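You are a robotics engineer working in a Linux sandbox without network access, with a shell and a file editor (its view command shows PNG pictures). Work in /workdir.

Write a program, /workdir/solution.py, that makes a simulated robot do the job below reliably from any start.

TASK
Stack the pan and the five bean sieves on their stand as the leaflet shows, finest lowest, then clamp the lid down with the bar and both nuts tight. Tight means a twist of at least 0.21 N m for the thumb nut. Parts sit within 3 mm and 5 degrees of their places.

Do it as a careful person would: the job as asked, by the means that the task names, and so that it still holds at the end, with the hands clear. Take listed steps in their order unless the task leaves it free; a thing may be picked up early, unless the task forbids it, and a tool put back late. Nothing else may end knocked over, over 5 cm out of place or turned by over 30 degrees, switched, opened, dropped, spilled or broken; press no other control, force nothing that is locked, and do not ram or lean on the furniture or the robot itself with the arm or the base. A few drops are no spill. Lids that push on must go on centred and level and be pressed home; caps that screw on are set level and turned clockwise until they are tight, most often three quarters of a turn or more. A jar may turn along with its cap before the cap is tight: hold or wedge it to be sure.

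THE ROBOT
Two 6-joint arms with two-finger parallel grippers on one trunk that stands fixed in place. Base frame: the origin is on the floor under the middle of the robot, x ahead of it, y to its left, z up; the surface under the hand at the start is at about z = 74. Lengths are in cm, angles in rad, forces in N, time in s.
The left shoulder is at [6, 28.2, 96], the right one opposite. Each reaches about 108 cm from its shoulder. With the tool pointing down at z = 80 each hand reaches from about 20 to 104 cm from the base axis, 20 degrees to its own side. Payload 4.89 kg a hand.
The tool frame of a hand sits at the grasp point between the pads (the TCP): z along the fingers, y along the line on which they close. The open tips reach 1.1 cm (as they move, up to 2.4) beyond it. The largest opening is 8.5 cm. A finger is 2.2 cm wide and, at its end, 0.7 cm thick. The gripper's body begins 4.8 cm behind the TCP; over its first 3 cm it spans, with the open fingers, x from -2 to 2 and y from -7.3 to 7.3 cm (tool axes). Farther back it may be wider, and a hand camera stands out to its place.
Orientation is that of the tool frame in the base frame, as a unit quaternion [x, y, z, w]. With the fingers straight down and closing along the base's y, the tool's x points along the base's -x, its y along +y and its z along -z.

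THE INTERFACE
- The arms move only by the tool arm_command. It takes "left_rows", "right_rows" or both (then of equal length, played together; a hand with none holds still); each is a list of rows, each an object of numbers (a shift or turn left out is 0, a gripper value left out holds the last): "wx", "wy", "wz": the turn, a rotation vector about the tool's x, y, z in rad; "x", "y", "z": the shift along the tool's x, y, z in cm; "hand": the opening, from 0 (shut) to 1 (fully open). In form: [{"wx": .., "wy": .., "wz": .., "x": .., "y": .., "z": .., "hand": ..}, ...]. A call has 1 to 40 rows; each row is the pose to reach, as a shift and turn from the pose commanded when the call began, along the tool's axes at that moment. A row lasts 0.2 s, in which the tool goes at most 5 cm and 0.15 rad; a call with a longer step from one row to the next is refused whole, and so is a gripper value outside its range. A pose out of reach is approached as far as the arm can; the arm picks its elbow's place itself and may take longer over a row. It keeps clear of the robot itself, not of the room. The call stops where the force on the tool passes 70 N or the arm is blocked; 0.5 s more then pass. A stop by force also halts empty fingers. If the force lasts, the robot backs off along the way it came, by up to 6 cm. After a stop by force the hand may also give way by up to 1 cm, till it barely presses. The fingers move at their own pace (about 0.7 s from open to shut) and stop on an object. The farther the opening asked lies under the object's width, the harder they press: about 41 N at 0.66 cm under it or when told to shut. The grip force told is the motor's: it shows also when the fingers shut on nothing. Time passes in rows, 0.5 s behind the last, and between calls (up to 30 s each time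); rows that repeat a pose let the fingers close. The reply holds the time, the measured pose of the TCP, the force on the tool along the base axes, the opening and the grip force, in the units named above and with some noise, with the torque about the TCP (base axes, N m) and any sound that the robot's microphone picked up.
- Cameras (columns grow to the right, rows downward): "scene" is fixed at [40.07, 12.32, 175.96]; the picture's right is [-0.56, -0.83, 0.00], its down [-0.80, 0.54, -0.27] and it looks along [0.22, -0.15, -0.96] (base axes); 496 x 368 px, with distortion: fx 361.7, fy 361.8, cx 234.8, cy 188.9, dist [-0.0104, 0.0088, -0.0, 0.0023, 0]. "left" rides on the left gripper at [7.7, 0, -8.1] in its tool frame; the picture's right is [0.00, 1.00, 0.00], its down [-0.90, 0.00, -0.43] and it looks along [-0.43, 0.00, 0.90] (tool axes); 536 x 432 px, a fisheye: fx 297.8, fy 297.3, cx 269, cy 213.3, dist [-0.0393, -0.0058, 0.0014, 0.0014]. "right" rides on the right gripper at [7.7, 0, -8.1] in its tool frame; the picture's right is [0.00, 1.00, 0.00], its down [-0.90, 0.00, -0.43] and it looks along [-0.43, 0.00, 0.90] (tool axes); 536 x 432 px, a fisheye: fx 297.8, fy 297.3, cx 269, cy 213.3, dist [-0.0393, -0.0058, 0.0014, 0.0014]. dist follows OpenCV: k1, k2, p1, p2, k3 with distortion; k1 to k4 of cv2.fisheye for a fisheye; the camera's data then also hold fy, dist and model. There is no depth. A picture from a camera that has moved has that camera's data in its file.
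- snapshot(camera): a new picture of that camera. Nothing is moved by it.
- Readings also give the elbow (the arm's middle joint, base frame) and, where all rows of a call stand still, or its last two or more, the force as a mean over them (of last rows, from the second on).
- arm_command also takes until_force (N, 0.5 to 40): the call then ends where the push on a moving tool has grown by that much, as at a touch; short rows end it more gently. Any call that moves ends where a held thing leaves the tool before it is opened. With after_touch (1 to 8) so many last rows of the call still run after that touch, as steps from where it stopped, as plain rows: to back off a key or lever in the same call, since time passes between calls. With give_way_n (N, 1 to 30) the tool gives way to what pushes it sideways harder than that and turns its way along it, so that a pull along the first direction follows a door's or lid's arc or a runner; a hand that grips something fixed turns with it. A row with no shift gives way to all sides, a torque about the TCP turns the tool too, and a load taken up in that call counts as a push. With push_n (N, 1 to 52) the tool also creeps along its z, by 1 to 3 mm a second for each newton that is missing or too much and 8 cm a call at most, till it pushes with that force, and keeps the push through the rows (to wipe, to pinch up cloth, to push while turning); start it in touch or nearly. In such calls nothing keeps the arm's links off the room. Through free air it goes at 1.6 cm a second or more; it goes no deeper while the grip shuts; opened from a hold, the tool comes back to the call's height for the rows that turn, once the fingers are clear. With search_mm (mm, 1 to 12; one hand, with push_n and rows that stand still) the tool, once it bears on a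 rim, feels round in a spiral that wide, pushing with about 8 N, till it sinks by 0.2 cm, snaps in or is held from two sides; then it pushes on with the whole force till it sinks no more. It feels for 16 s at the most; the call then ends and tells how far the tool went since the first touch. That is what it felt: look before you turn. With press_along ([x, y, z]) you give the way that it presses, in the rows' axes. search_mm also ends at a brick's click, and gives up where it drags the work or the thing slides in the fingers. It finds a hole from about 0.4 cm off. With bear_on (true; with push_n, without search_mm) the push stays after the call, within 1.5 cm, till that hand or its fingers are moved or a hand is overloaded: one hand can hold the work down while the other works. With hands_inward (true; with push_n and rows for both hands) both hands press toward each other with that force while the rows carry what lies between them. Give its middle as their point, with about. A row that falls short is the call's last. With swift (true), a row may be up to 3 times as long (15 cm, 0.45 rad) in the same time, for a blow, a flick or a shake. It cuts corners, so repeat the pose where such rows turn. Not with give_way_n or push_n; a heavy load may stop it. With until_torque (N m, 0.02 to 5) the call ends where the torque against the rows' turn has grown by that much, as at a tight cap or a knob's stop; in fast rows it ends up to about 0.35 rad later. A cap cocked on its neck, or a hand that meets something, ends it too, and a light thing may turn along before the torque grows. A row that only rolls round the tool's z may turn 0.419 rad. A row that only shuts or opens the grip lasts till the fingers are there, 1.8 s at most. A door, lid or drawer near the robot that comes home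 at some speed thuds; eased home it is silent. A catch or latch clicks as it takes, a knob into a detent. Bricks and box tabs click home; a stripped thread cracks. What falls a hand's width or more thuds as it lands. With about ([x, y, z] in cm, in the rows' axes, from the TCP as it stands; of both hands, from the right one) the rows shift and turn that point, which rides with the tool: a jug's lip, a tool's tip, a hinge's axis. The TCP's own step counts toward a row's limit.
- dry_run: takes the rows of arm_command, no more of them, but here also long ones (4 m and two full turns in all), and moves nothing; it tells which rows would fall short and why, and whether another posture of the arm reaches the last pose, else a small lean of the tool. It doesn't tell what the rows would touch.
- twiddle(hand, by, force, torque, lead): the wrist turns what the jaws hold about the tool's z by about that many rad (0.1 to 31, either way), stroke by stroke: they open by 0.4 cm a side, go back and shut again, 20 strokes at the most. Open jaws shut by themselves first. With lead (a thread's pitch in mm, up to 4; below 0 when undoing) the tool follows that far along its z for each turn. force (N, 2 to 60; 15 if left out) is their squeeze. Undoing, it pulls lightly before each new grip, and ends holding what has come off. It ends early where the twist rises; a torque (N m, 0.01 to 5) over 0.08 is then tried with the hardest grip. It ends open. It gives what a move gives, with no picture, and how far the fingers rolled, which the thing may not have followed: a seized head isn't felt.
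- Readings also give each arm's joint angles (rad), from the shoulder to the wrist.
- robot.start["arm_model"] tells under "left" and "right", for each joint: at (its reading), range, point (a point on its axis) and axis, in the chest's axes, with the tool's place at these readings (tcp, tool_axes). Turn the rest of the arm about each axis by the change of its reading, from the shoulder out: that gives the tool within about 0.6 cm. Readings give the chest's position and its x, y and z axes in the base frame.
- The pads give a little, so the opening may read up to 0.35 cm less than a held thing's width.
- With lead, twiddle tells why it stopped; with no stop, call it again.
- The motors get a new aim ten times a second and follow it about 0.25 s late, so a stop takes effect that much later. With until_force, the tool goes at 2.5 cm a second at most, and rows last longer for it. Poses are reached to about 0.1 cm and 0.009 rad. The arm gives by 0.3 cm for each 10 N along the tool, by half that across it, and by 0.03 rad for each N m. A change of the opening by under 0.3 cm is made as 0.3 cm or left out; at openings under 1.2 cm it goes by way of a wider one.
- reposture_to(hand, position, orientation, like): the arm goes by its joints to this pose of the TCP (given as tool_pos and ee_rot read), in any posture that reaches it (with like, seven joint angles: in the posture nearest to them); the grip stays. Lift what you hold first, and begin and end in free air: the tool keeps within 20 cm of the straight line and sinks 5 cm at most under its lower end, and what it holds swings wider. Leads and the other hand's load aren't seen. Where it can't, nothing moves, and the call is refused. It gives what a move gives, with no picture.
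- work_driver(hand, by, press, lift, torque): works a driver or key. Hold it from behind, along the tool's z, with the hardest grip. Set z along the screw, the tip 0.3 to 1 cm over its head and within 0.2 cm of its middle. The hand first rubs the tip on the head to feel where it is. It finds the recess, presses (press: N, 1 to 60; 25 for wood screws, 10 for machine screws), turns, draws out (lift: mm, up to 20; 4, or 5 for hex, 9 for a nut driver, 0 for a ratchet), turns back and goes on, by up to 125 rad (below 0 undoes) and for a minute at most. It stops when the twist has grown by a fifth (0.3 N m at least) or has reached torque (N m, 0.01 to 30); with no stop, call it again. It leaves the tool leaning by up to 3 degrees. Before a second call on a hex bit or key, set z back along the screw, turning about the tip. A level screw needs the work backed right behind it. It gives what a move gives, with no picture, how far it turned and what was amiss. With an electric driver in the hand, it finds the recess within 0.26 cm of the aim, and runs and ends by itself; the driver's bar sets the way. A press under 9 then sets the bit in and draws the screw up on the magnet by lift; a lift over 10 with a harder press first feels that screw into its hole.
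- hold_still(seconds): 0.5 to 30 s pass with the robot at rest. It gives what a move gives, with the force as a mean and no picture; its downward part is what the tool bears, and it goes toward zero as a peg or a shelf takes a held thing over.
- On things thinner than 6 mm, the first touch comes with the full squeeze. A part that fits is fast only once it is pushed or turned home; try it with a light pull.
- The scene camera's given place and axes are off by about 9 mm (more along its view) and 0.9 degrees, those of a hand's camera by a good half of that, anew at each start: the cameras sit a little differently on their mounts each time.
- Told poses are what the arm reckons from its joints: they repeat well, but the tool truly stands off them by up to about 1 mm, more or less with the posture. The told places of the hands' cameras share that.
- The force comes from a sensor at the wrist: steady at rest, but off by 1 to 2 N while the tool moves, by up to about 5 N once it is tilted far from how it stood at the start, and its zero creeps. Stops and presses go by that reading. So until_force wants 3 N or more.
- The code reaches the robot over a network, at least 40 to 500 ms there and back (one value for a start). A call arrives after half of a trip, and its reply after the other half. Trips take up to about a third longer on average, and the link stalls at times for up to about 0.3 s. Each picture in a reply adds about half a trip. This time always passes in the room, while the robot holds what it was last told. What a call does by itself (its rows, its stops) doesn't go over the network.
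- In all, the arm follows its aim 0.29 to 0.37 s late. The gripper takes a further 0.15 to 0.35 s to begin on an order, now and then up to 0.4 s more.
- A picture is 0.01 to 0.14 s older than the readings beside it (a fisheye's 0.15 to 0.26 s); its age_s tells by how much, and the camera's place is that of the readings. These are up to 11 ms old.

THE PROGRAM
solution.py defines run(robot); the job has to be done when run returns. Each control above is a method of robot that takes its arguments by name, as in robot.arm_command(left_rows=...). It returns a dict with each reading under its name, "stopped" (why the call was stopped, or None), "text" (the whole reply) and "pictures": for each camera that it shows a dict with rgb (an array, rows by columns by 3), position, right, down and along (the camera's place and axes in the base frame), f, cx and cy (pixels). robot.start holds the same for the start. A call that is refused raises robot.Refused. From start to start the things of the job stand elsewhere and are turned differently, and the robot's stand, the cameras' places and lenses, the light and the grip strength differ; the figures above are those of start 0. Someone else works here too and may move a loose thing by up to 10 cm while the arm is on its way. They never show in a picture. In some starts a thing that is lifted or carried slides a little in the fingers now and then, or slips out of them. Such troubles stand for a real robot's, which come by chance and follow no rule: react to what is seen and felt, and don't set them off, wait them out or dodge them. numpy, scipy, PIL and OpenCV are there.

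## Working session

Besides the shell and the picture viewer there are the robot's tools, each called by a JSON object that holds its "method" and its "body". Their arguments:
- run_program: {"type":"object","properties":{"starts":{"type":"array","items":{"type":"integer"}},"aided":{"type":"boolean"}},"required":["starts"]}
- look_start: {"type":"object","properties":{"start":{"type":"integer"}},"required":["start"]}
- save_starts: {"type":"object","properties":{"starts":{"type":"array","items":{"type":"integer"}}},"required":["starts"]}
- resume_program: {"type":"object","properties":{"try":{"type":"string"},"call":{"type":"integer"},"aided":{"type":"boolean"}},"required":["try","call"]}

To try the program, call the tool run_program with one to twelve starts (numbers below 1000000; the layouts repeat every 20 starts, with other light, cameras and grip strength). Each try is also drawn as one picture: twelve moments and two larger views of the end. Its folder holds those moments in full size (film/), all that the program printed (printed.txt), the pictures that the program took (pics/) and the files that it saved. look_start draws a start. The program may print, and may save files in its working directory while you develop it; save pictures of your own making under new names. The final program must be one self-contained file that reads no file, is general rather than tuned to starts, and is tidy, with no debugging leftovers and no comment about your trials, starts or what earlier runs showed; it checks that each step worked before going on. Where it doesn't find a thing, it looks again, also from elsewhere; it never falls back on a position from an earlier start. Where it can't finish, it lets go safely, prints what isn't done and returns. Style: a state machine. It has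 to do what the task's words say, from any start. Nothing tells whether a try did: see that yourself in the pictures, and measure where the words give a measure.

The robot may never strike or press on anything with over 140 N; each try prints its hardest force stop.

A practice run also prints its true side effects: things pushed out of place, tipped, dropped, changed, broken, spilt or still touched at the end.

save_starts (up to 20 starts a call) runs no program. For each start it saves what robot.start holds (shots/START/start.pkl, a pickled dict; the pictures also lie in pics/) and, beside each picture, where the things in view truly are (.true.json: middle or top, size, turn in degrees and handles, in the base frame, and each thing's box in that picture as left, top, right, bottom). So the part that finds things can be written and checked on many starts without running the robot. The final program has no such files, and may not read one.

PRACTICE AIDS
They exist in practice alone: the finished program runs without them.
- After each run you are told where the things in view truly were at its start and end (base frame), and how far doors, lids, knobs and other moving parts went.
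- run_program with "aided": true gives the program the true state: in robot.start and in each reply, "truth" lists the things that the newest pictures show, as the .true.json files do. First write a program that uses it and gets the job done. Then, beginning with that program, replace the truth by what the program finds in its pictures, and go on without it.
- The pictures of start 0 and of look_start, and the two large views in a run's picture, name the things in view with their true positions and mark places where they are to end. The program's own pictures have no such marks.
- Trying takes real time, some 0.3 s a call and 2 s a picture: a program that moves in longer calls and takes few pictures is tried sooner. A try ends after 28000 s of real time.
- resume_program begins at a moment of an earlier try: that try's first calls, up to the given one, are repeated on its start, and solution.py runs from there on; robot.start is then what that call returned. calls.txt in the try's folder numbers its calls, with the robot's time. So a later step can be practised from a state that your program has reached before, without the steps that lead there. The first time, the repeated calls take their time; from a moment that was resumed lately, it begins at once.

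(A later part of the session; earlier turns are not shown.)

```bash
cd /workdir && cat src/a_base.py src/b_model.py
```

```text
"""Stack the pan, the five sieves and the lid on their stand and clamp them with the bar and nuts.

Lengths are in cm, angles in rad.  Poses are 4 x 4 matrices in the base frame; a part's own frame
has its origin in the middle of its foot and z up.
"""
from itertools import product

import cv2
import numpy as np
from scipy.spatial.transform import Rotation

TABLE = 74.0
TRAVEL = 103.5          # height of the TCP at which hand and load pass over the rods
UP = np.array([0.0, 0.0, 1.0])


class Trouble(Exception):
    """A step did not work out."""


# ---------------------------------------------------------------- geometry

def unit(v):
    return v / (np.linalg.norm(v, axis=-1, keepdims=True) + 1e-12)


def wrap(angle):
    return (angle + np.pi) % (2 * np.pi) - np.pi


def direction(angle):
    return np.stack([np.cos(angle), np.sin(angle), 0 * angle], -1)


def frame(position=(0, 0, 0), turn=(0, 0, 0)):
    pose = np.eye(4)
    pose[:3, :3] = Rotation.from_rotvec(turn).as_matrix()
    pose[:3, 3] = position
    return pose


def upright(x, y, z=TABLE, yaw=0.0):
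    return frame((x, y, z), (0, 0, yaw))


def carry(pose, points):
    return points @ pose[:3, :3].T + pose[:3, 3]


def inverse(pose):
    return np.linalg.inv(pose)


def shifted(pose, shift):
    return frame(shift) @ pose


def raised(pose, height):
    return shifted(pose, height * UP)


def backed(pose, distance):
    return pose @ frame(-distance * UP)


def yaw_of(pose):
    return np.arctan2(pose[1, 0], pose[0, 0])


def tilt_of(pose):
    return np.arccos(np.clip(pose[2, 2], -1, 1))


def apart(a, b):
    """Distance between two poses as seen from above."""
    return np.linalg.norm(a[:2, 3] - b[:2, 3])


def facing(pose, like, freely=False):
    """The pose, turned about its own axis (freely, or by a half turn) to face as another does."""
    change = inverse(pose) @ like
    turn = np.arctan2(change[1, 0] - change[0, 1], change[0, 0] + change[1, 1])
    return pose @ frame(turn=(turn if freely else np.pi * np.round(turn / np.pi)) * UP)


def hand_pose(position, heading, lean=(0, 0)):
    """Fingers down, the camera's side toward `heading`, then leaned by a level rotation vector."""
    pose = frame(position, (lean[0], lean[1], 0))
    x = direction(heading)
    pose[:3, :3] = pose[:3, :3] @ np.column_stack([x, np.cross(-UP, x), -UP])
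    return pose


def heading_and_lean(pose):
    axis = np.cross(-UP, pose[:3, 2])
    lean = unit(axis) * np.arctan2(np.linalg.norm(axis), -pose[2, 2])
    return yaw_of(frame(turn=-lean) @ pose), lean[:2]


# ---------------------------------------------------------------- the parts

BRIGHT = np.ones(3) / 3
ANY = np.zeros(3)


def tint(hue):
    """Weights on red, green and blue that answer to a hue and not to grey."""
    return np.cos(np.radians(hue - np.array([0, 120, 240]))) * 2 / 3


class Solid:
    """An upright cylinder (one half size) or box (two), or a hole of that form.

    `tone` is the colour measure that falls from inside to outside of its edges, None if these are not used.
    """

    def __init__(self, half, low, high, tone=None, x=0.0, hole=False, bevel=0.0, ledge=0.0, sides=False, spacing=0.4):
        self.half, self.round = np.broadcast_to(half, 2), np.isscalar(half)
        self.low, self.high, self.middle = low, high, np.array([x, 0.0, 0.0])
        self.tone, self.hole, self.bevel, self.ledge, self.sides = tone, hole, bevel, ledge, sides
        if self.round:
            count = max(16, int(2 * np.pi * half / spacing))
            self.outward = direction(np.arange(count) * 2 * np.pi / count)
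            self.rim = self.middle + half * self.outward
        else:
            rims, normals = [], []
            for k in range(4):
                steps = np.arange(-1, 1, spacing / half[1 - k % 2])[1:] * (half[1 - k % 2] - bevel)
                normal, along = direction(k * np.pi / 2), direction((k + 1) * np.pi / 2)
                rims.append(self.middle + half[k % 2] * normal + np.outer(steps, along))
                normals.append(np.tile(normal, (len(steps), 1)))
            self.rim, self.outward = np.vstack(rims), np.vstack(normals)
        if hole:
            self.outward = -self.outward

    def edges(self, eye):
        """Points of its outline as seen from the eye, with their tangents and the way out of the material."""
        facing = np.sum((eye - self.rim) * self.outward, 1) > 0
        upper, lower = np.flatnonzero(facing != (eye[2] > self.high)), np.flatnonzero(facing)
        index, top = np.r_[upper, lower], np.arange(len(upper) + len(lower)) < len(upper)
        outward, along = self.outward[index], np.cross(UP, self.outward[index])
        points = self.rim[index] + np.where(top[:, None], self.high * UP, self.low * UP + self.ledge * outward)
        outward = outward + np.outer(np.where(top, 1, -1), UP)
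        if self.bevel:
            normal = unit(np.cross(along, points - eye))
            points += self.bevel * (normal * np.sign(np.sum(normal * outward, 1))[:, None] - outward)
        if self.hole:
            share = (np.where(top, self.low, self.high) - eye[2]) / (points[:, 2] - eye[2])
            through = eye + share[:, None] * (points - eye) - self.middle
            keep = np.hypot(through[:, 0], through[:, 1]) < self.half[0] + 0.02 - self.ledge * top
            points, along, outward = points[keep], along[keep], outward[keep]
        if self.sides:
            heights = np.outer(np.arange(self.low + 0.2, self.high - 0.1, 0.4), UP)
            for side in np.outer((1, -1), unit(np.cross(UP, eye - self.middle))):
                points = np.vstack([points, self.middle + self.half[0] * side + heights])
                along = np.vstack([along, np.tile(UP, (len(heights), 1))])
                outward = np.vstack([outward, np.tile(side, (len(heights), 1))])
        return points, along, outward

    def hides(self, eye, points, margin):
        """Which points lie behind it, seen from the eye."""
        start, ray = eye - self.middle, points - eye + 1e-9
        lower = np.r_[-self.half, self.low] - margin
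        upper = np.r_[self.half, self.high] + margin
        a, b = (lower - start) / ray, (upper - start) / ray
        enter, leave = np.minimum(a, b).max(1), np.maximum(a, b).min(1)
        if self.round:
            square = np.sum(ray[:, :2] ** 2, 1)
            nearest = -(ray[:, :2] @ start[:2]) / square
            chord = np.sqrt(np.maximum(nearest ** 2 - (start[:2] @ start[:2] - upper[0] ** 2) / square, 0))
            enter, leave = np.maximum(enter, nearest - chord), np.minimum(leave, nearest + chord)
        return np.maximum(enter, 0) < np.minimum(leave, 1)

    def distance(self, points):
        """How far points are from it, taking it to reach down to the table."""
        flat = np.abs((points - self.middle)[:, :2])
        beside = np.linalg.norm(flat, axis=1, keepdims=True) - self.half[0] if self.round else flat - self.half
        gaps = np.column_stack([beside, points[:, 2] - self.high])
        return np.linalg.norm(np.maximum(gaps, 0), axis=1) + np.minimum(gaps.max(1), 0)


class Part:
    """A thing of the job: what it looks like, and where it was last seen."""

    def __init__(self, name, kind, solids, hue=None):
        self.name, self.kind, self.solids, self.hue = name, kind, solids, hue
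        self.round = solids[0].round
        self.pose = None

    def edges(self, eye):
        found = []
        for solid in self.solids:
            if solid.tone is not None:
                points, along, outward = solid.edges(eye)
                keep = np.ones(len(points), bool)
                for other in self.solids:
                    if other is not solid and other.high > solid.high and not other.hole:
                        keep &= ~other.hides(eye, points + (0.25, 0.25, 0) * outward, 0.02)
                found.append(np.hstack([points, along, outward, np.tile(solid.tone, (len(points), 1))])[keep])
        return np.hsplit(np.vstack(found), 4)


def gap_to(points, parts):
    """The least distance from the points to the parts."""
    return min(solid.distance(carry(inverse(part.pose), points)).min() for part in parts
               for solid in part.solids if not solid.hole and solid.high - solid.low > 0.1)


RING, WALL, PITCH, SPIGOT = 5.35, 0.35, 2.8, 0.8
PLATE, ROD, ROD_TOP = 2.0, 7.6, 22.3
NUT, NUT_HEIGHT, BAR_HEIGHT, LID_TOP = 1.46, 1.6, 1.2, 1.25
BAR_SEAT = PLATE + 6 * PITCH + LID_TOP - 0.05
SIEVES = {"blue": 222, "green": 124, "yellow": 47, "orange": 23, "red": 1}      # finest first; hue
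BRASS = 42


def circle(radius, height, tone=ANY, hole=False, spacing=0.4):
    return Solid(radius, height - 0.001, height, tone, hole=hole, spacing=spacing)


def sieve(name, hue):
    top = SPIGOT + PITCH
    return Part(name, "ring", [Solid(RING, SPIGOT, top, tint(hue)),
                               Solid(RING - WALL, 1.0, top + 0.03, tint(hue), hole=True, ledge=0.3)], hue)


def pan():
    top = SPIGOT + PITCH
    return Part("pan", "ring", [Solid(RING, SPIGOT, top, ANY), circle(RING - 0.04, top),
                                Solid(RING - WALL, 1.0, top, ANY, hole=True), circle(RING - WALL, top, hole=True)])


def lid():
    return Part("lid", "lid", [Solid(RING, SPIGOT, LID_TOP), circle(RING, LID_TOP),
                               Solid(0.84, LID_TOP, 3.3, -BRIGHT, sides=True, spacing=0.2)])


def bar():
    holes = [Solid(radius, 0.05, BAR_HEIGHT, -BRIGHT, x, hole=True) for radius, x in ((0.5, -ROD), (1.05, 0), (0.5, ROD))]
    return Part("bar", "bar", [Solid((9.2, 1.7), 0, BAR_HEIGHT, -BRIGHT, bevel=0.05, spacing=0.3), *holes])


def nut(name):
    return Part(name, "nut", [Solid(NUT, 0.4, NUT_HEIGHT, tint(BRASS), spacing=0.3), circle(NUT, NUT_HEIGHT, spacing=0.3),
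                              circle(0.42, NUT_HEIGHT, BRIGHT, hole=True)])


class FallenNut(Part):
    """A nut on its foot, its back or its side; `lie` is the nut's own frame in the upright frame of this."""

    FOOT = frame()
    OVER = frame(NUT_HEIGHT * UP, (0, np.pi, 0))
    SIDE = frame((-1.0, 0, NUT), (0, np.pi / 2, 0))

    def __init__(self, lie):
        def disc_and_collar(disc, collar):
            return [Solid(NUT, *disc, tint(BRASS), sides=True, spacing=0.3), Solid(0.8, *collar, ANY, sides=True, spacing=0.25),
                    circle(0.42, NUT_HEIGHT, BRIGHT, hole=True)]

        super().__init__("nut", "nut", disc_and_collar((0.4, NUT_HEIGHT), (0, 0.4)))
        self.underside = Part("nut", "nut", disc_and_collar((0, 1.2), (1.2, NUT_HEIGHT)))
        self.lie, self.round = lie, lie is not self.SIDE

    def edges(self, eye):
        sees_top = carry(inverse(self.lie), eye)[2] > NUT_HEIGHT / 2
        face, place = (self, self.lie) if sees_top else (self.underside, self.lie @ self.OVER)
        points, along, outward, tone = Part.edges(face, carry(inverse(place), eye))
        return carry(place, points), along @ place[:3, :3].T, outward @ place[:3, :3].T, tone


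def stand():
    solids = [Solid((9.8, 6.6), 0.4, PLATE, -BRIGHT, bevel=0.25)]
    for x in (-ROD, ROD):
        solids += [Solid(0.8, PLATE, PLATE + 0.8, ANY, x), Solid(0.4, PLATE + 0.8, ROD_TOP, ANY, x, sides=True)]
    return Part("stand", "stand", solids)


def rod_tip():
    return Part("rod", "rod", [Solid(0.4, -1.1, 0, BRIGHT, bevel=0.05, sides=True, spacing=0.1)])


def hand_solids(width):
    """The gripper as boxes, each with its frame in the tool's."""
    solids = [(frame(), Solid((2.0, 4.0), -9.0, -4.8))]
    for side in (-1, 1):
        for near, far, depth, low, high in ((0, 0.7, 1.1, -1.4, 2.4), (0.3, 1.5, 1.35, -3.0, 1.3),
                                            (0.2, 7.3 - width / 2, 2.0, -9.0, -2.2)):
            solids.append((frame((0, side * (width + near + far) / 2, 0)), Solid((depth, (far - near) / 2), low, high)))
    return solids
```

```bash
cd /workdir && cat src/c_vision.py
```

```text
# ---------------------------------------------------------------- seeing

class View:
    """A picture from a hand's fisheye camera, with its colours taken relative to the table's."""

    def __init__(self, picture, arm):
        self.arm, self.hand = arm, arm.pose.copy()
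        axes = Rotation.from_matrix(np.column_stack([picture["right"], picture["down"], picture["along"]]))
        self.told = frame(picture["position"], axes.as_rotvec())
        self.focus = np.array([picture["f"], picture["fy"]])
        self.centre = np.array([picture["cx"], picture["cy"]])
        self.lens = np.r_[np.ravel(picture["dist"])[3::-1], 1.0]
        self.fingers = [(self.hand @ place, solid) for place, solid in hand_solids(arm.width)]
        pixels = picture["rgb"][:260:3, 40:-40:3].reshape(-1, 3).astype(float)
        level = pixels.mean(1)
        plain = (np.ptp(pixels, axis=1) < 0.35 * level) & (level > np.percentile(level, 35)) & (pixels.max(1) < 250)
        self.white = np.median(pixels[plain if plain.any() else slice(None)], axis=0)
        self.image = (picture["rgb"] / self.white).astype(np.float32)

    @property
    def camera(self):
        return self.told @ frame(self.arm.mount[:3], self.arm.mount[3:])

    def project(self, points):
        q = carry(inverse(self.camera), points)
        radius = np.hypot(q[..., 0], q[..., 1]) + 1e-9
        angle = np.minimum(np.arctan2(radius, q[..., 2]), 1.5)
        return q[..., :2] * (angle * np.polyval(self.lens, angle ** 2) / radius)[..., None] * self.focus + self.centre

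    def shows(self, points, others=()):
        """Which points are in the picture and hidden neither by the fingers nor by the other parts."""
        pixels, eye = self.project(points), self.camera[:3, 3]
        seen = np.all((pixels > 3) & (pixels < np.array(self.image.shape[1::-1]) - 4), 1)
        seen &= np.linalg.norm((pixels - self.centre) / self.focus, axis=1) < 0.95
        for pose, solid in self.fingers + [(part.pose, solid) for part in others for solid in part.solids]:
            if not solid.hole:
                back = inverse(pose)
                seen &= ~solid.hides(carry(back, eye), carry(back, points + 0.4 * unit(eye - points)), 0.12)
        return seen

    def sample(self, pixels):
        pixels = pixels.astype(np.float32)
        return cv2.remap(self.image, pixels[..., 0], pixels[..., 1], cv2.INTER_CUBIC, borderMode=cv2.BORDER_REPLICATE)


class Outline:
    """The edges that a part at a supposed pose has in one view, and the contrast across each of them."""

    STEP = 0.5

    def __init__(self, view, part, pose, others=(), reach=0.0):
        self.view, self.part, self.pose = view, part, pose
        points, along, outward, tone = part.edges(carry(inverse(pose), view.camera[:3, 3]))
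        seen = view.shows(carry(pose, points), others)
        self.count, self.share = int(seen.sum()), seen.mean()
        if self.count < 8:
            self.count = 0
            return
        self.points, tone = carry(pose, points[seen]), tone[seen]
        self.pixels = view.project(self.points)
        slope = np.stack([view.project(self.points + 0.01 * axis) - self.pixels for axis in np.eye(3)], -1) / 0.01
        along = unit(np.einsum("nij,nj->ni", slope, along[seen] @ pose[:3, :3].T))
        self.normal = along[:, ::-1] * (1, -1)
        self.normal *= np.sign(np.einsum("ni,nij,nj->n", self.normal, slope, outward[seen] @ pose[:3, :3].T))[:, None]
        self.gain = np.einsum("ni,nij->nj", self.normal, slope)
        self.half = int((reach * np.linalg.norm(self.gain, axis=1).max() + 4) / self.STEP)
        across = np.arange(-self.half - 1, self.half + 2) * self.STEP
        line = self.pixels[:, None] + self.normal[:, None] * across[:, None]
        self.colours = sum(view.sample(line + k * along[:, None]) for k in (-1, 0, 1)) / 3
        fall = self.colours[:, :-2] - self.colours[:, 2:]
        self.contrast = np.where(tone.any(1)[:, None], np.maximum(np.einsum("nkc,nc->nk", fall, tone), 0),
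                                 np.linalg.norm(fall, axis=2) / np.sqrt(3))

    def motion(self, pose):
        """Pixels by which each edge moves per shift and turn of the given frame, along its own axes."""
        return np.hstack([self.gain @ pose[:3, :3], np.cross(self.points - pose[:3, 3], self.gain) @ pose[:3, :3]])

    def score(self, moves):
        """How much contrast the edges meet after each of several moves (edges by moves, in pixels)."""
        index = np.clip(np.rint(moves / self.STEP).astype(int) + self.half, 0, 2 * self.half)
        return np.take_along_axis(self.contrast / (self.contrast + 0.05), index, 1).sum(0)

    def offsets(self, window):
        """How far off the picture has each edge, in pixels, and how strong it is there."""
        c, rows = self.contrast, np.arange(self.count)
        across = (np.arange(c.shape[1]) - self.half) * self.STEP
        peak = np.zeros_like(c)
        peak[:, 1:-1] = c[:, 1:-1] * ((c[:, 1:-1] >= c[:, :-2]) & (c[:, 1:-1] > c[:, 2:]))
        peak *= (np.abs(across) <= window) / (1 + (across / window) ** 2)
        best = np.clip(peak.argmax(1), 1, c.shape[1] - 2)
        before, top, after = c[rows, best - 1], c[rows, best], c[rows, best + 1]
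        between = np.clip(0.5 * (before - after) / np.minimum(before - 2 * top + after, -1e-6), -0.5, 0.5)
        return across[best] + between * self.STEP, top * (peak.max(1) > 0)

    def weights(self, window):
        offsets, strength = self.offsets(window)
        return offsets, strength ** 2 / (strength ** 2 + 0.07 ** 2) / (1 + (offsets / (0.35 * window)) ** 2)

    def match(self):
        """Share of the edges that the picture has where they should be."""
        if not self.count:
            return 0.0
        offsets, strength = self.offsets(2.5)
        limit = max(1.0, 0.07 * np.median(np.linalg.norm(self.gain, axis=1)))
        return np.mean((strength > 0.03) & (np.abs(offsets) < limit))


def moved(pose, twist):
    return pose @ frame(twist[:3], twist[3:])


def outlines(views, part, pose, others, reach=0.0):
    return [line for line in (Outline(view, part, pose, others, reach) for view in views) if line.count]


def slide(views, part, pose, others, reach):
    """The pose, moved level by up to `reach` to where the part's edges meet most contrast."""
    lines = outlines(views, part, pose, others, 1.5 * reach)
    steps = np.linspace(-reach, reach, 15)
    turns = [0.0] if part.round else np.linspace(-reach, reach, 9) / 14
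    twists = np.array([(x, y, 0, 0, 0, turn) for x in steps for y in steps for turn in turns])
    if not lines:
        return pose
    return moved(pose, twists[np.argmax(sum(line.score(line.motion(pose) @ twists.T) for line in lines))])


def settle(views, part, pose, others, freedom, windows=(2.5, 2.0, 1.5, 1.5)):
    """Least squares on the edges; `freedom` is how far each shift and turn may be expected to go."""
    freedom, total = np.asarray(freedom, float), np.zeros(6)
    for window in windows:
        normal, right = np.eye(6), -total / (freedom + 1e-9)
        for line in outlines(views, part, pose, others):
            offsets, weights = line.weights(window)
            motion = line.motion(pose) * freedom
            normal += 0.3 * motion.T @ (motion * weights[:, None])
            right += 0.3 * motion.T @ (offsets * weights)
        twist = np.linalg.solve(normal, right) * freedom
        pose, total = moved(pose, twist), total + twist
    return pose


def level_freedom(part):
    return np.array([2, 2, 0, 0, 0, 0 if part.round else 0.2])


def fit(views, part, pose, others=(), reach=0.6):
    """The pose of a part that stands level near the given pose."""
    while reach > 0.15:
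        pose, reach = slide(views, part, pose, others, reach), reach / 2.5
    return settle(views, part, pose, others, level_freedom(part))


def calibrate(arm, views, parts, others):
    """Find how the camera really sits on the hand, from several views of the same parts.

    Returns the poses of the parts as this arm sees them.
    """
    poses = [part.pose for part in parts]
    own = {(i, view): fit([view], part, part.pose, others(part), 1.2) for i, part in enumerate(parts) for view in views}
    spread = np.r_[0.5, 0.5, 0.7, 0.012, 0.012, 0.012, np.concatenate([level_freedom(part) for part in parts]), 0.5]
    for window in (3, 3, 3, 2.5, 2, 1.5, 1.5, 1.5):
        normal, right = np.eye(len(spread)), np.zeros(len(spread))
        right[:6] = -arm.mount / spread[:6]
        for i, part in enumerate(parts):
            for view in views:
                line = Outline(view, part, own.get((i, view), poses[i]), others(part))
                if line.share < 0.4 or not line.count or (window < 3 and line.match() < 0.4):
                    continue
                offsets, weights = line.weights(window)
                if own:
                    there = carry(poses[i] @ inverse(line.pose), line.points)
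                    gap = np.sum((line.points - there) * line.gain, 1)
                    offsets, weights = offsets + gap, weights * (line.match() > 0.4) / (1 + np.mean(gap ** 2) / 25)
                motion = np.zeros((line.count, len(spread)))
                motion[:, :6] = -line.motion(view.camera)
                motion[:, 6 * i + 6:6 * i + 12] = line.motion(poses[i])
                motion[:, -1] = 1
                motion *= spread
                normal += 0.1 * motion.T @ (motion * weights[:, None])
                right += 0.1 * motion.T @ (offsets * weights)
        step = np.linalg.solve(normal, right) * spread
        arm.mount = arm.mount + step[:6]
        poses = [moved(pose, twist) for pose, twist in zip(poses, step[6:-1].reshape(-1, 6))]
        own = {}
    return poses


def ramp(value, none, full):
    return np.clip((value - none) / (full - none), 0, 1)


def blurred(image, size):
    return cv2.GaussianBlur(image, (0, 0), size)


class Plan:
    """A view redrawn as a map of the level at some height, for finding parts by colour and form."""

    CELL, MARGIN = 0.3, 12.0

    def __init__(self, view, height, area, others=()):
        xs, ys = (np.arange(low - self.MARGIN, high + self.MARGIN, self.CELL) for low, high in area)
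        self.points = np.stack([*np.meshgrid(xs, ys), np.full((len(ys), len(xs)), height)], -1)
        coarse = self.points[1::3, 1::3]
        shown = view.shows(coarse.reshape(-1, 3), others).reshape(coarse.shape[:2]).astype(np.float32)
        self.shown = (cv2.resize(shown, (len(xs), len(ys))) > 0.9).astype(np.float32)
        self.image = np.maximum(view.sample(view.project(self.points)), 1e-3)
        self.hue, self.vivid, self.light = cv2.split(cv2.cvtColor(self.image, cv2.COLOR_RGB2HSV))
        reach = np.arange(-40, 41) * self.CELL
        self.x, self.y = np.meshgrid(reach, reach)

    def coloured(self, hue, vivid=0.3, spread=11):
        off = np.abs((self.hue - hue + 180) % 360 - 180)
        return ramp(off, spread + 3, spread - 3) * ramp(self.vivid, 0.65 * vivid, vivid)

    def plain(self):
        return ramp(self.vivid, 0.25, 0.15) * ramp(self.light, 0.45, 0.6)

    def black(self):
        return ramp(self.light, 0.45, 0.33) * ramp(self.vivid, 0.4, 0.3)

    def mean(self, values, zone, least=0.5):
        """The mean over a zone laid round each cell, zero where too little of the zone is seen."""
        rows, columns = (np.flatnonzero(zone.any(axis)) for axis in (1, 0))
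        zone = zone[rows[0]:rows[-1] + 1, columns[0]:columns[-1] + 1].astype(np.float32) / zone.sum()
        total, seen = (cv2.filter2D(a, -1, zone, borderType=cv2.BORDER_CONSTANT)
                       for a in (np.float32(values) * self.shown, self.shown))
        return total / np.maximum(seen, least)

    def band(self, inner, outer):
        radius = np.hypot(self.x, self.y)
        return (radius >= inner) & (radius <= outer)

    def oblong(self, half, yaw):
        c, s = np.cos(yaw), np.sin(yaw)
        return (np.abs(c * self.x + s * self.y) <= half[0]) & (np.abs(c * self.y - s * self.x) <= half[1])

    def roundness(self, radii):
        """How much of a circle's edge runs round each cell."""
        smooth = blurred(np.log(self.light), 0.7)
        down, right = (g * cv2.erode(self.shown, np.ones((5, 5))) for g in np.gradient(smooth))
        total = np.zeros_like(smooth)
        for c, s, _ in direction(np.arange(16) * np.pi / 16):
            across, along = np.abs(right * c + down * s), np.abs(down * c - right * s)
            edge = np.float32(np.maximum(across - 2 * along, 0) / (across + 0.02))
            for side in (-1, 1):
                total += np.max([np.roll(edge, np.rint(side * r * np.array([s, c]) / self.CELL).astype(int), (0, 1))
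                                 for r in radii], axis=0)
        return total / 32

    def likeness(self, part):
        """For each cell, how like the part it looks there, and at which yaw."""
        if not part.round:
            half = part.solids[0].half
            body = self.black() if part.kind == "bar" else self.coloured(210, 0.1, 25) * ramp(self.vivid, 0.35, 0.25)
            yaws = np.arange(0, np.pi, 0.1 if part.kind == "bar" else 0.16)
            scores = np.array([self.mean(body, self.oblong(half, yaw), 0.7) -
                               self.mean(body, self.oblong(half + 2, yaw) & ~self.oblong(half + 0.6, yaw))
                               for yaw in yaws])
            return scores.max(0), yaws[scores.argmax(0)]
        if part.kind == "nut":
            shine = ramp(self.light / np.maximum(blurred(self.light, 8), 1e-3), 1.12, 1.3)
            body = np.maximum(self.coloured(BRASS, 0.35), shine)
            score = self.mean(body, self.band(0.5, 1.4), 0.8) - 1.5 * self.mean(body, self.band(2.3, 3.0))
        elif part.kind == "lid":
            score = self.mean(self.black(), self.band(0, 0.7), 0.8) * self.mean(self.plain(), self.band(2.2, 4.2)) ** 3
        elif part.hue is None:
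            floor = self.mean(self.plain(), self.band(0, 5.0)) ** 4 * (1 - self.mean(self.black(), self.band(0, 3)) * 15)
            score = 1.5 * self.roundness((RING - WALL, RING)) * floor
        else:
            body = self.coloured(part.hue, 0.27, 11 if part.hue < 90 else 18)
            score = (1.3 * self.mean(body, self.band(4.6, 5.6)) - self.mean(body, self.band(0, 2.5))
                     - self.mean(body, self.band(7.5, 8.5)))
        return score, 0 * score

    def candidates(self, part, count=3, least=0.3):
        score, yaws = self.likeness(part)
        edge = int(self.MARGIN / self.CELL)
        score = score[edge:-edge, edge:-edge].copy()
        points, yaws = self.points[edge:-edge, edge:-edge], yaws[edge:-edge, edge:-edge]
        found = []
        while len(found) < count and score.max() > least:
            best = np.unravel_index(score.argmax(), score.shape)
            found.append((score[best], upright(*points[best][:2], TABLE, yaws[best])))
            score[np.linalg.norm(points - points[best], axis=-1) < max(part.solids[0].half)] = 0
        return found


def sightings(view, part, area, others=()):
    """Where a part like this stands on the table within the area, as (certainty, pose)."""
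    height = TABLE + {"ring": 2.4 if part.hue is not None else 3.6, "lid": 2.3}.get(part.kind, 1.2)
    found = []
    for likeness, pose in Plan(view, height, area, others).candidates(part):
        pose = fit([view], part, pose, others, 0.6 if part.kind == "nut" else 1.2)
        loose = settle([view], part, pose, others, level_freedom(part) + (0, 0, 0.7, 0, 0, 0))
        line = Outline(view, part, pose if view.arm.calibrated else loose, others)
        free = all(other.solids[0].distance(carry(inverse(other.pose), pose[None, :3, 3] + UP))[0]
                   > min(part.solids[0].half) - 1 for other in others)
        if line.share > 0.45 and line.match() > 0.5 and free:
            found.append((min(likeness, 0.8) * line.match() * line.share ** 0.5, pose))
    return found


def agreement(views, part, pose, others):
    """How well the views bear a pose out, or None if they hardly show the place."""
    lines = [line for line in outlines(views, part, pose, others) if line.share > 0.3]
    return np.average([line.match() for line in lines], weights=[line.count for line in lines]) if lines else None


def proof(view, part, pose, others):
    """How well a view shows a part on the stack. A sieve's rim is like the lid's, so the black knob has to show too."""
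    if part.kind == "lid":
        knob = part.solids[-1]
        top = carry(pose, 0.6 * knob.rim + knob.high * UP)
        if np.percentile(view.sample(view.project(top[None])), 80) > 0.35:
            return 0.0
    return agreement([view], part, pose, others) or 0.0


def match(view, part, pose, others=()):
    return Outline(view, part, pose, others).match()


def best_of(view, part, trials, others, reach):
    """The best pose, free to tilt and rise, that can be reached from several trial poses."""
    trials = [slide([view], part, trial, others, reach) for trial in trials]
    trials.sort(key=lambda trial: -match(view, part, trial, others))
    freedom = (0.5, 0.5, 0.5, 0.1, 0.1, 0 if part.round else 0.03)
    poses = [settle([view], part, trial, others, freedom, (4, 3, 2, 1.5, 1.5)) for trial in trials[:3]]
    return max(poses, key=lambda pose: match(view, part, pose, others))


def propped(view, part, area, others):
    """Where a fallen sieve, pan or lid lies partly or wholly on other things, as (certainty, pose)."""
    eye, middle, height = view.camera[:3, 3], (SPIGOT + part.solids[0].high) / 2, TABLE + 4.5
    leans = [np.zeros(3), *(tilt * way for tilt in (0.2, 0.4, 0.6) for way in direction(np.arange(8) * np.pi / 4))]
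    found = []
    for likeness, seen in Plan(view, height, area).candidates(part, 2, 0.2):
        ray, trials = (np.r_[seen[:2, 3], height] - eye) / (height - eye[2]), []
        for lean in leans:
            about = backed(frame(turn=lean), middle)
            rise = -carry(about, part.solids[0].rim)[:, 2].min()
            trials += [shifted(about, eye + ray * (base + rise - eye[2])) for base in (TABLE, TABLE + PLATE)]
        pose = best_of(view, part, trials, others, 1.0)
        line = Outline(view, part, pose, others)
        level = tilt_of(pose) < 0.07 and pose[2, 3] < TABLE + 0.8
        another = any(np.linalg.norm((pose - other.pose)[:3, 3]) < 1.5 for other in others)
        print('        propped %.2f' % likeness, fmt(pose), '%.2f %.2f' % (line.share, line.match()))  # dbg
        if line.share > 0.45 and line.match() > 0.6 and not (level or another):
            found.append((min(likeness + 0.2, 0.8) * line.match() * line.share ** 0.5, pose))
    return found


def way_up(view, place, others):
    """How a nut lies near a place: the outline that finds the most edges there, and the nut's pose by it."""
    foot, back, side = map(FallenNut, (FallenNut.FOOT, FallenNut.OVER, FallenNut.SIDE))
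    ways = [(foot, 0.0), (back, 0.0), *((side, k * np.pi / 8) for k in range(16))]
    lines = [Outline(view, model, fit([view], model, upright(*place, yaw), others), others) for model, yaw in ways]
    line = max(lines, key=lambda line: line.count * (line.match() - 0.25))
    print('        way up', fmt(line.pose), '%.2f' % line.share, ' '.join('%.0f' % (l.count * (l.match() - .25)) for l in lines))  # dbg
    return line, line.pose @ line.part.lie


def toppled(view, part, area, others):
    """Where a fallen nut lies on the table or on the stand's plate, any way up, as (certainty, pose)."""
    found = []
    for base in (TABLE, TABLE + PLATE):
        for likeness, seen in Plan(view, base + 1.2, area, others).candidates(part, 2, 0.25):
            place = np.r_[seen[:2, 3], base]
            if (gap_to(place[None] - 0.1 * UP, others) < 0) != (base > TABLE):
                continue
            line, pose = way_up(view, place, others)
            if line.share > 0.5 and line.match() > 0.55:
                found.append((min(likeness + 0.2, 0.8) * line.match() * line.share ** 0.5, pose))
    return found


def fallen_sightings(view, part, area, others):
    if part.kind == "nut":
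        return toppled(view, part, area, others)
    return sightings(view, part, area, others) + (propped(view, part, area, others) if part.round else [])


def in_hand(view, part, expected):
    """Where a held part lies in the tool's frame, or None if it is not seen there."""
    def slipped(sink, angle=0.0):
        pads = frame((0, 0, 1.5))
        return view.hand @ pads @ frame(sink * UP, (0, angle, 0)) @ inverse(pads) @ expected

    firm = settle([view], part, slide([view], part, slipped(0), (), 0.3), (),
                  (0.3, 0.3, 0.02, 0.003, 0.003, 0 if part.round else 0.03))
    loose = best_of(view, part, [slipped(sink) for sink in (0, 0.3, 0.6, 0.9, 1.2)], (), 0.4)
    if match(view, part, loose) < 0.75:
        trials = [slipped(sink, angle) for sink in (0, 0.4, 0.8) for angle in np.arange(-0.42, 0.43, 0.07)]
        loose = best_of(view, part, [loose, *trials], (), 0.7)
    gain, change = match(view, part, loose) - match(view, part, firm), inverse(firm) @ loose
    clear = part.kind != "nut" and (change[2, 3] < -0.15 or tilt_of(change) > 0.03)
    pose = loose if gain > (0.02 if clear else 0.12) else firm
    print('      in hand', part.name, fmt(inverse(view.hand) @ firm), '%.2f' % match(view, part, firm), '| loose', fmt(inverse(view.hand) @ loose), '%.2f' % match(view, part, loose), 'LOOSE' if pose is loose else '')  # dbg
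    return inverse(view.hand) @ pose if match(view, part, pose) > 0.45 else None


def fmt(pose):  # dbg
    return '(%.2f %.2f %.2f t %.1f %.1f y %.1f)' % (*pose[:3, 3], *np.degrees(pose[:2, 2]), np.degrees(yaw_of(pose)))  # dbg
```

```bash
cd /workdir && cat src/d_arm.py src/z_dev.py src/t_drop.py
```

```text
# ---------------------------------------------------------------- arms

class Arm:
    """One arm with its gripper and camera."""

    WRIST, OFFSET, KNUCKLE, REACH, ROLL = 24.2, 13.7, 10.0, 80.2, 2.85
    UPPER_ARM, FOREARM, OPEN = 42.5, 39.2, 8.5

    def __init__(self, robot, side):
        self.robot, self.side = robot, side
        self.sign = 1 if side == "right" else -1
        self.base = np.add(robot.start["arm_model"][side]["point"][0], robot.start["chest position"])
        self.mount, self.calibrated = np.zeros(6), False
        self.note(robot.start)

    def note(self, reply):
        side = self.side
        self.pose = frame(reply[side + "_tool_pos"], Rotation.from_quat(reply[side + "_ee_rot"]).as_rotvec())
        self.width = reply[side + "_width"]
        self.force = np.array(reply.get(side + "_mean force", reply[side + "_wrist_force"]), float)
        self.twist = reply[side + "_torque"][2]
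        self.roll = self.sign * reply[side + "_joint angles"][6]
        self.stopped = reply["stopped"]

    @property
    def position(self):
        return self.pose[:3, 3].copy()

    def posture(self, pose):
        """The arm's bearing, its stretch from the shoulder, and where its outer wrist joint is."""
        wrist = pose[:3, 3] - self.WRIST * pose[:3, 2] - self.base
        span = max(np.hypot(wrist[0], wrist[1]), self.OFFSET + 1)
        bearing = np.arctan2(wrist[1], wrist[0]) - self.sign * np.arcsin(self.OFFSET / span)
        across = direction(bearing + np.pi / 2)
        knuckle = wrist - self.sign * self.OFFSET * across - self.KNUCKLE * unit(np.cross(pose[:3, 2], across))
        return bearing, np.linalg.norm(knuckle), knuckle + self.base

    def roll_at(self, pose):
        return wrap(np.pi + self.posture(pose)[0] - heading_and_lean(pose)[0])

    def reaches(self, pose):
        return 16 < self.posture(pose)[1] < self.REACH and abs(self.roll_at(pose)) < self.ROLL

    def within_reach(self, pose):
        """The pose, with the fingers leaned outward as far as it takes to get there."""
        pose = pose.copy()
        for _ in range(40):
            bearing, stretch, _ = self.posture(pose)
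            if stretch < self.REACH:
                break
            turn = direction(bearing - np.pi / 2) * max(0.002, (stretch - self.REACH) / 30)
            pose[:3, :3] = frame(turn=turn)[:3, :3] @ pose[:3, :3]
        return pose

    def coordinates(self, pose):
        """Position, lean and a heading that is unwrapped within the range of the wrist."""
        lean = heading_and_lean(pose)[1]
        return np.r_[pose[:3, 3], np.pi + self.posture(pose)[0] - self.roll_at(pose), lean]

    def trace(self, targets, speed):
        """Coordinates for each row of a straight path through the targets."""
        corners = np.array([self.coordinates(pose) for pose in [self.pose, *targets]])
        steps = np.diff(corners, axis=0)
        cost = np.maximum(np.linalg.norm(steps[:, :3], axis=1) / speed, np.linalg.norm(steps[:, 3:], axis=1) / 0.13)
        clock = np.r_[0, np.cumsum(cost + 1e-6)]
        ticks = np.linspace(0, clock[-1], int(np.ceil(clock[-1])) + 1)
        return np.column_stack([np.interp(ticks, clock, column) for column in corners.T])

    def rows(self, trace, opening=None):
        """Rows that follow a trace from the present pose, eased at both ends."""
        padded = np.vstack([trace[:1], trace, trace[-1:], trace[-1:]])
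        rows, start, before = [], inverse(self.pose), self.pose
        for c in (padded[:-2] + padded[1:-1] + padded[2:]) / 3:
            pose = hand_pose(c[:3], c[3], c[4:])
            if self.posture(pose)[1] > self.REACH + 0.7:
                pose = self.within_reach(pose)
            gap = Rotation.from_matrix(before[:3, :3].T @ pose[:3, :3]).as_rotvec()
            parts = int(np.linalg.norm(gap) / 0.147) + 1
            for share in np.arange(1, parts + 1) / parts:
                between = before @ frame(turn=share * gap)
                between[:3, 3] += share * (pose[:3, 3] - before[:3, 3])
                rows.append(row(start @ between, opening))
            before = pose
        return rows

    def send(self, rows, **options):
        self.note(self.robot.arm_command(**{self.side + "_rows": rows}, **options))
        return self.stopped

    def go(self, *targets, speed=4.5, opening=None, **options):
        """Move through the targets; returns why the arm stopped early, or None."""
        for piece in pieces(self.trace(targets, speed)):
            if self.send(self.rows(piece, opening), **options):
                break
        return self.stopped

    def route(self, target, height=TRAVEL):
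        """Up, across and down to the target."""
        level = max(height, min(self.pose[2, 3], target[2, 3]))
        corners = [self.within_reach(raised(end, level - end[2, 3])) for end in (self.pose, target) if end[2, 3] < level - 0.3]
        return [*corners, target]

    def grip(self, opening):
        self.send([row(opening=opening)] * 2)

    def touch(self, target, force=6.0, speed=0.3):
        """Creep toward a target; returns whether something was met on the way."""
        return self.go(target, speed=speed, until_force=force) is not None

    def spin(self, angle, opening, advance=0.0, step=0.4, start=None, pivot=0.0, **options):
        """Go to `start` if given, set the grip, and roll clockwise about an axis `pivot` ahead of the TCP."""
        first = np.eye(4) if start is None else inverse(self.pose) @ start
        axis = frame((pivot, 0, 0))
        rows = [row(first @ axis @ frame(advance * share * UP, angle * share * UP) @ inverse(axis), opening)
                for share in np.linspace(0, 1, int(abs(angle) / step) + 2)]
        return self.send([row(first), *rows], **options)

    def rest(self, seconds=0.5):
        self.note(self.robot.hold_still(seconds=seconds))

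    def look(self):
        self.rest()
        return View(self.robot.snapshot(camera=self.side)["pictures"][self.side], self)

    def underside(self, pose, opening):
        """Points on the downward faces of the hand."""
        inner, tip = opening / 2, fingertip(opening)
        faces = [(-2, 2, 0, inner, -4.8), (-1.1, 1.1, inner, inner + 0.7, tip), (-1.35, 1.35, inner, inner + 1.5, tip - 1.4),
                 (-2, 2, inner, inner + 2.5, -2.0), (-2, 2, inner, min(inner + 4.3, 7.3), -3.5),
                 (-2, 2, inner, 6.5 + 0.1 * opening, -5.0), (-5.7, 10, 0, 2, -7.5)]
        points = np.array([(x, side * y, z) for back, front, near, far, z in faces for side in (-1, 1)
                           for x in np.linspace(back, front, int(front - back) + 2)
                           for y in np.linspace(near, far, int(far - near) + 2)])
        around = direction(np.arange(24) * np.pi / 12)
        return carry(pose, np.vstack([points, *(4.6 * around - height * UP for height in (8, 13, 18))]))

    def links(self, pose):
        """Points along the wrist and along the forearm, each with the radius of that link."""
        bearing, stretch, knuckle = self.posture(pose)
        corner = knuckle + self.OFFSET * self.sign * direction(bearing + np.pi / 2)
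        wrist = [np.linspace(end, corner, 8) for end in (pose[:3, 3] - self.WRIST * pose[:3, 2], knuckle)]
        way = (knuckle - self.base) / stretch
        along = (self.UPPER_ARM ** 2 - self.FOREARM ** 2 + stretch ** 2) / (2 * stretch)
        elbow = self.base + along * way + np.sqrt(max(self.UPPER_ARM ** 2 - along ** 2, 0)) * unit(UP - way[2] * way)
        return [(np.vstack(wrist), 6.0), (np.linspace(knuckle, elbow, 20), 8.2)]

    def right_edge(self, pose):
        """How far to the right the hand or the wrist comes."""
        return min(pose[1, 3] - 10, backed(pose, self.WRIST)[1, 3] - 10, self.posture(pose)[2][1] - 6)


def fingertip(opening):
    """How far the fingers reach beyond the TCP."""
    return 2.4 - 1.3 * (opening / Arm.OPEN) ** 2.3


def row(step=np.eye(4), opening=None):
    turn = Rotation.from_matrix(step[:3, :3]).as_rotvec()
    values = dict(zip(("x", "y", "z", "wx", "wy", "wz"), map(float, (*step[:3, 3], *turn))))
    if opening is not None:
        values["hand"] = opening / Arm.OPEN
    return values


def pieces(trace, longest=22):
    """Cut a trace into stretches that fit one call each."""
    count = int(np.ceil((len(trace) - 1) / longest))
    cuts = np.linspace(0, len(trace) - 1, count + 1).round().astype(int)
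    return [trace[a:b + 1] for a, b in zip(cuts, cuts[1:])]


def go_together(arms, routes, opening=None):
    """Move both arms at once, each along its own route."""
    traces = [arm.trace(route, 4.5) for arm, route in zip(arms, routes)]
    count = max(map(len, traces))
    traces = [np.vstack([trace, trace[[-1] * (count - len(trace))]]) for trace in traces]
    for stretch in zip(*map(pieces, traces)):
        rows = [arm.rows(piece, opening) for arm, piece in zip(arms, stretch)]
        count = max(map(len, rows))
        reply = arms[0].robot.arm_command(
            **{arm.side + "_rows": own + own[-1:] * (count - len(own)) for arm, own in zip(arms, rows)})
        for arm in arms:
            arm.note(reply)
        if reply["stopped"]:
            return reply["stopped"]
    return None




# ---- development logging
import pickle as _pickle, time as _time, sys as _sys, io as _io
class _Logged:
    def __init__(s, robot):
        s._r = robot; s.start = robot.start; s.Refused = robot.Refused; s.n = 0; s.past = []
        if 'RESUME' in globals():
            with open('/workdir/runs/%s/log.pkl' % RESUME[0], 'rb') as f:
                s.past = [_pickle.load(f) for _ in range(RESUME[1] + 1)]
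            s.start = s.past[0][2]; s.out = _sys.stdout; _sys.stdout = _io.StringIO()
        s.clock = s.start.get('clock')
        s.f = open('log.pkl', 'wb'); _pickle.dump(('start', {}, s.start), s.f); s.f.flush()
    def __getattr__(s, name):
        def call(**k):
            s.n += 1
            if s.n < len(s.past):
                was, _, r = s.past[s.n]
                if s.n == len(s.past) - 1 or was != name: _sys.stdout = s.out
                assert was == name, (s.n, was, name)
            else: r = getattr(s._r, name)(**k)
            s.clock = r.get('clock', s.clock)
            _pickle.dump((name, k, r), s.f); s.f.flush()
            if r.get('stopped'): print('   [%d t=%s %s]' % (s.n, s.clock, r['stopped'][:90]))
            return r
        return call
_run = run
def run(robot):
    global _R
    _R = _Logged(robot); t = _time.time()
    try: _run(_R)
    finally: print('robot time', _R.clock, 'calls', _R.n, 'real', round(_time.time() - t), 'wall', _time.strftime('%H:%M:%S'), 'cpu', round(_time.process_time(), 1))

# test only: let parts go on their way, to see how they land and whether they are found again
import random as _random
def _tell(job):
    t = job.arm.robot.snapshot(camera='scene')['truth']; t = t['things'] if isinstance(t, dict) else t
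    name = {'pan': 'catch pan', 'lid': 'sieve lid', 'bar': 'clamp bar'}.get(job.part.name, 'thumb nut' if job.part.kind == 'nut' else job.part.name + ' sieve')
    print('TRUTH', [(x['centre'], x['tilt']) for x in t if name in x['name']])
_sight0, _survey0 = Job.sight, Job.survey
def _sight(self):
    arm = self.arm
    if not self.todo.get(self.part):
        return _sight0(self)
    k = self.todo[self.part].pop(); self.attempts[self.part] = 0
    self.goal = self.seat(self.part); release = self.delivery()
    trace = arm.trace(arm.route(arm.within_reach(raised(release, TRAVEL - release[2, 3]))), 3.5)
    k = min(k, len(trace) - 5)
    rows = arm.rows(trace)[:k + 3]
    for r in rows[k - 2:]: r['hand'] = (GIRTH[self.part.kind] + 0.9) / 8.5
    print('DROP', self.part.name, 'from', fmt(self.part.pose), 'row', k, 'at', trace[k][:3].round(1), 'stand', fmt(self.stand.pose))
    arm.send(rows); arm.rest(1.5); self.let_go(); self.rise()
    if self.part.kind == 'nut': self.park(arm)
    _tell(self)
    raise Trouble('dropped')
def _survey(self):
    nxt = _survey0(self)
    _random.seed(int(self.stand.pose[0, 3] * 70))
    R = _random.randint
    self.todo = {p: [R(8, 14)] for p in [self.layers[0], self.layers[-1], *_random.sample(self.layers[1:-1], 2)]}
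    self.todo[self.bar] = [R(5, 12)]
    for p in self.nuts: self.todo[p] = [R(4, 12), R(4, 12)]
    return nxt
def _run_down(self):
    self.leave_nut()
    return self.finish if len(self.threads) == 2 else self.approach
Job.sight, Job.survey, Job.run_down = _sight, _survey, _run_down
```

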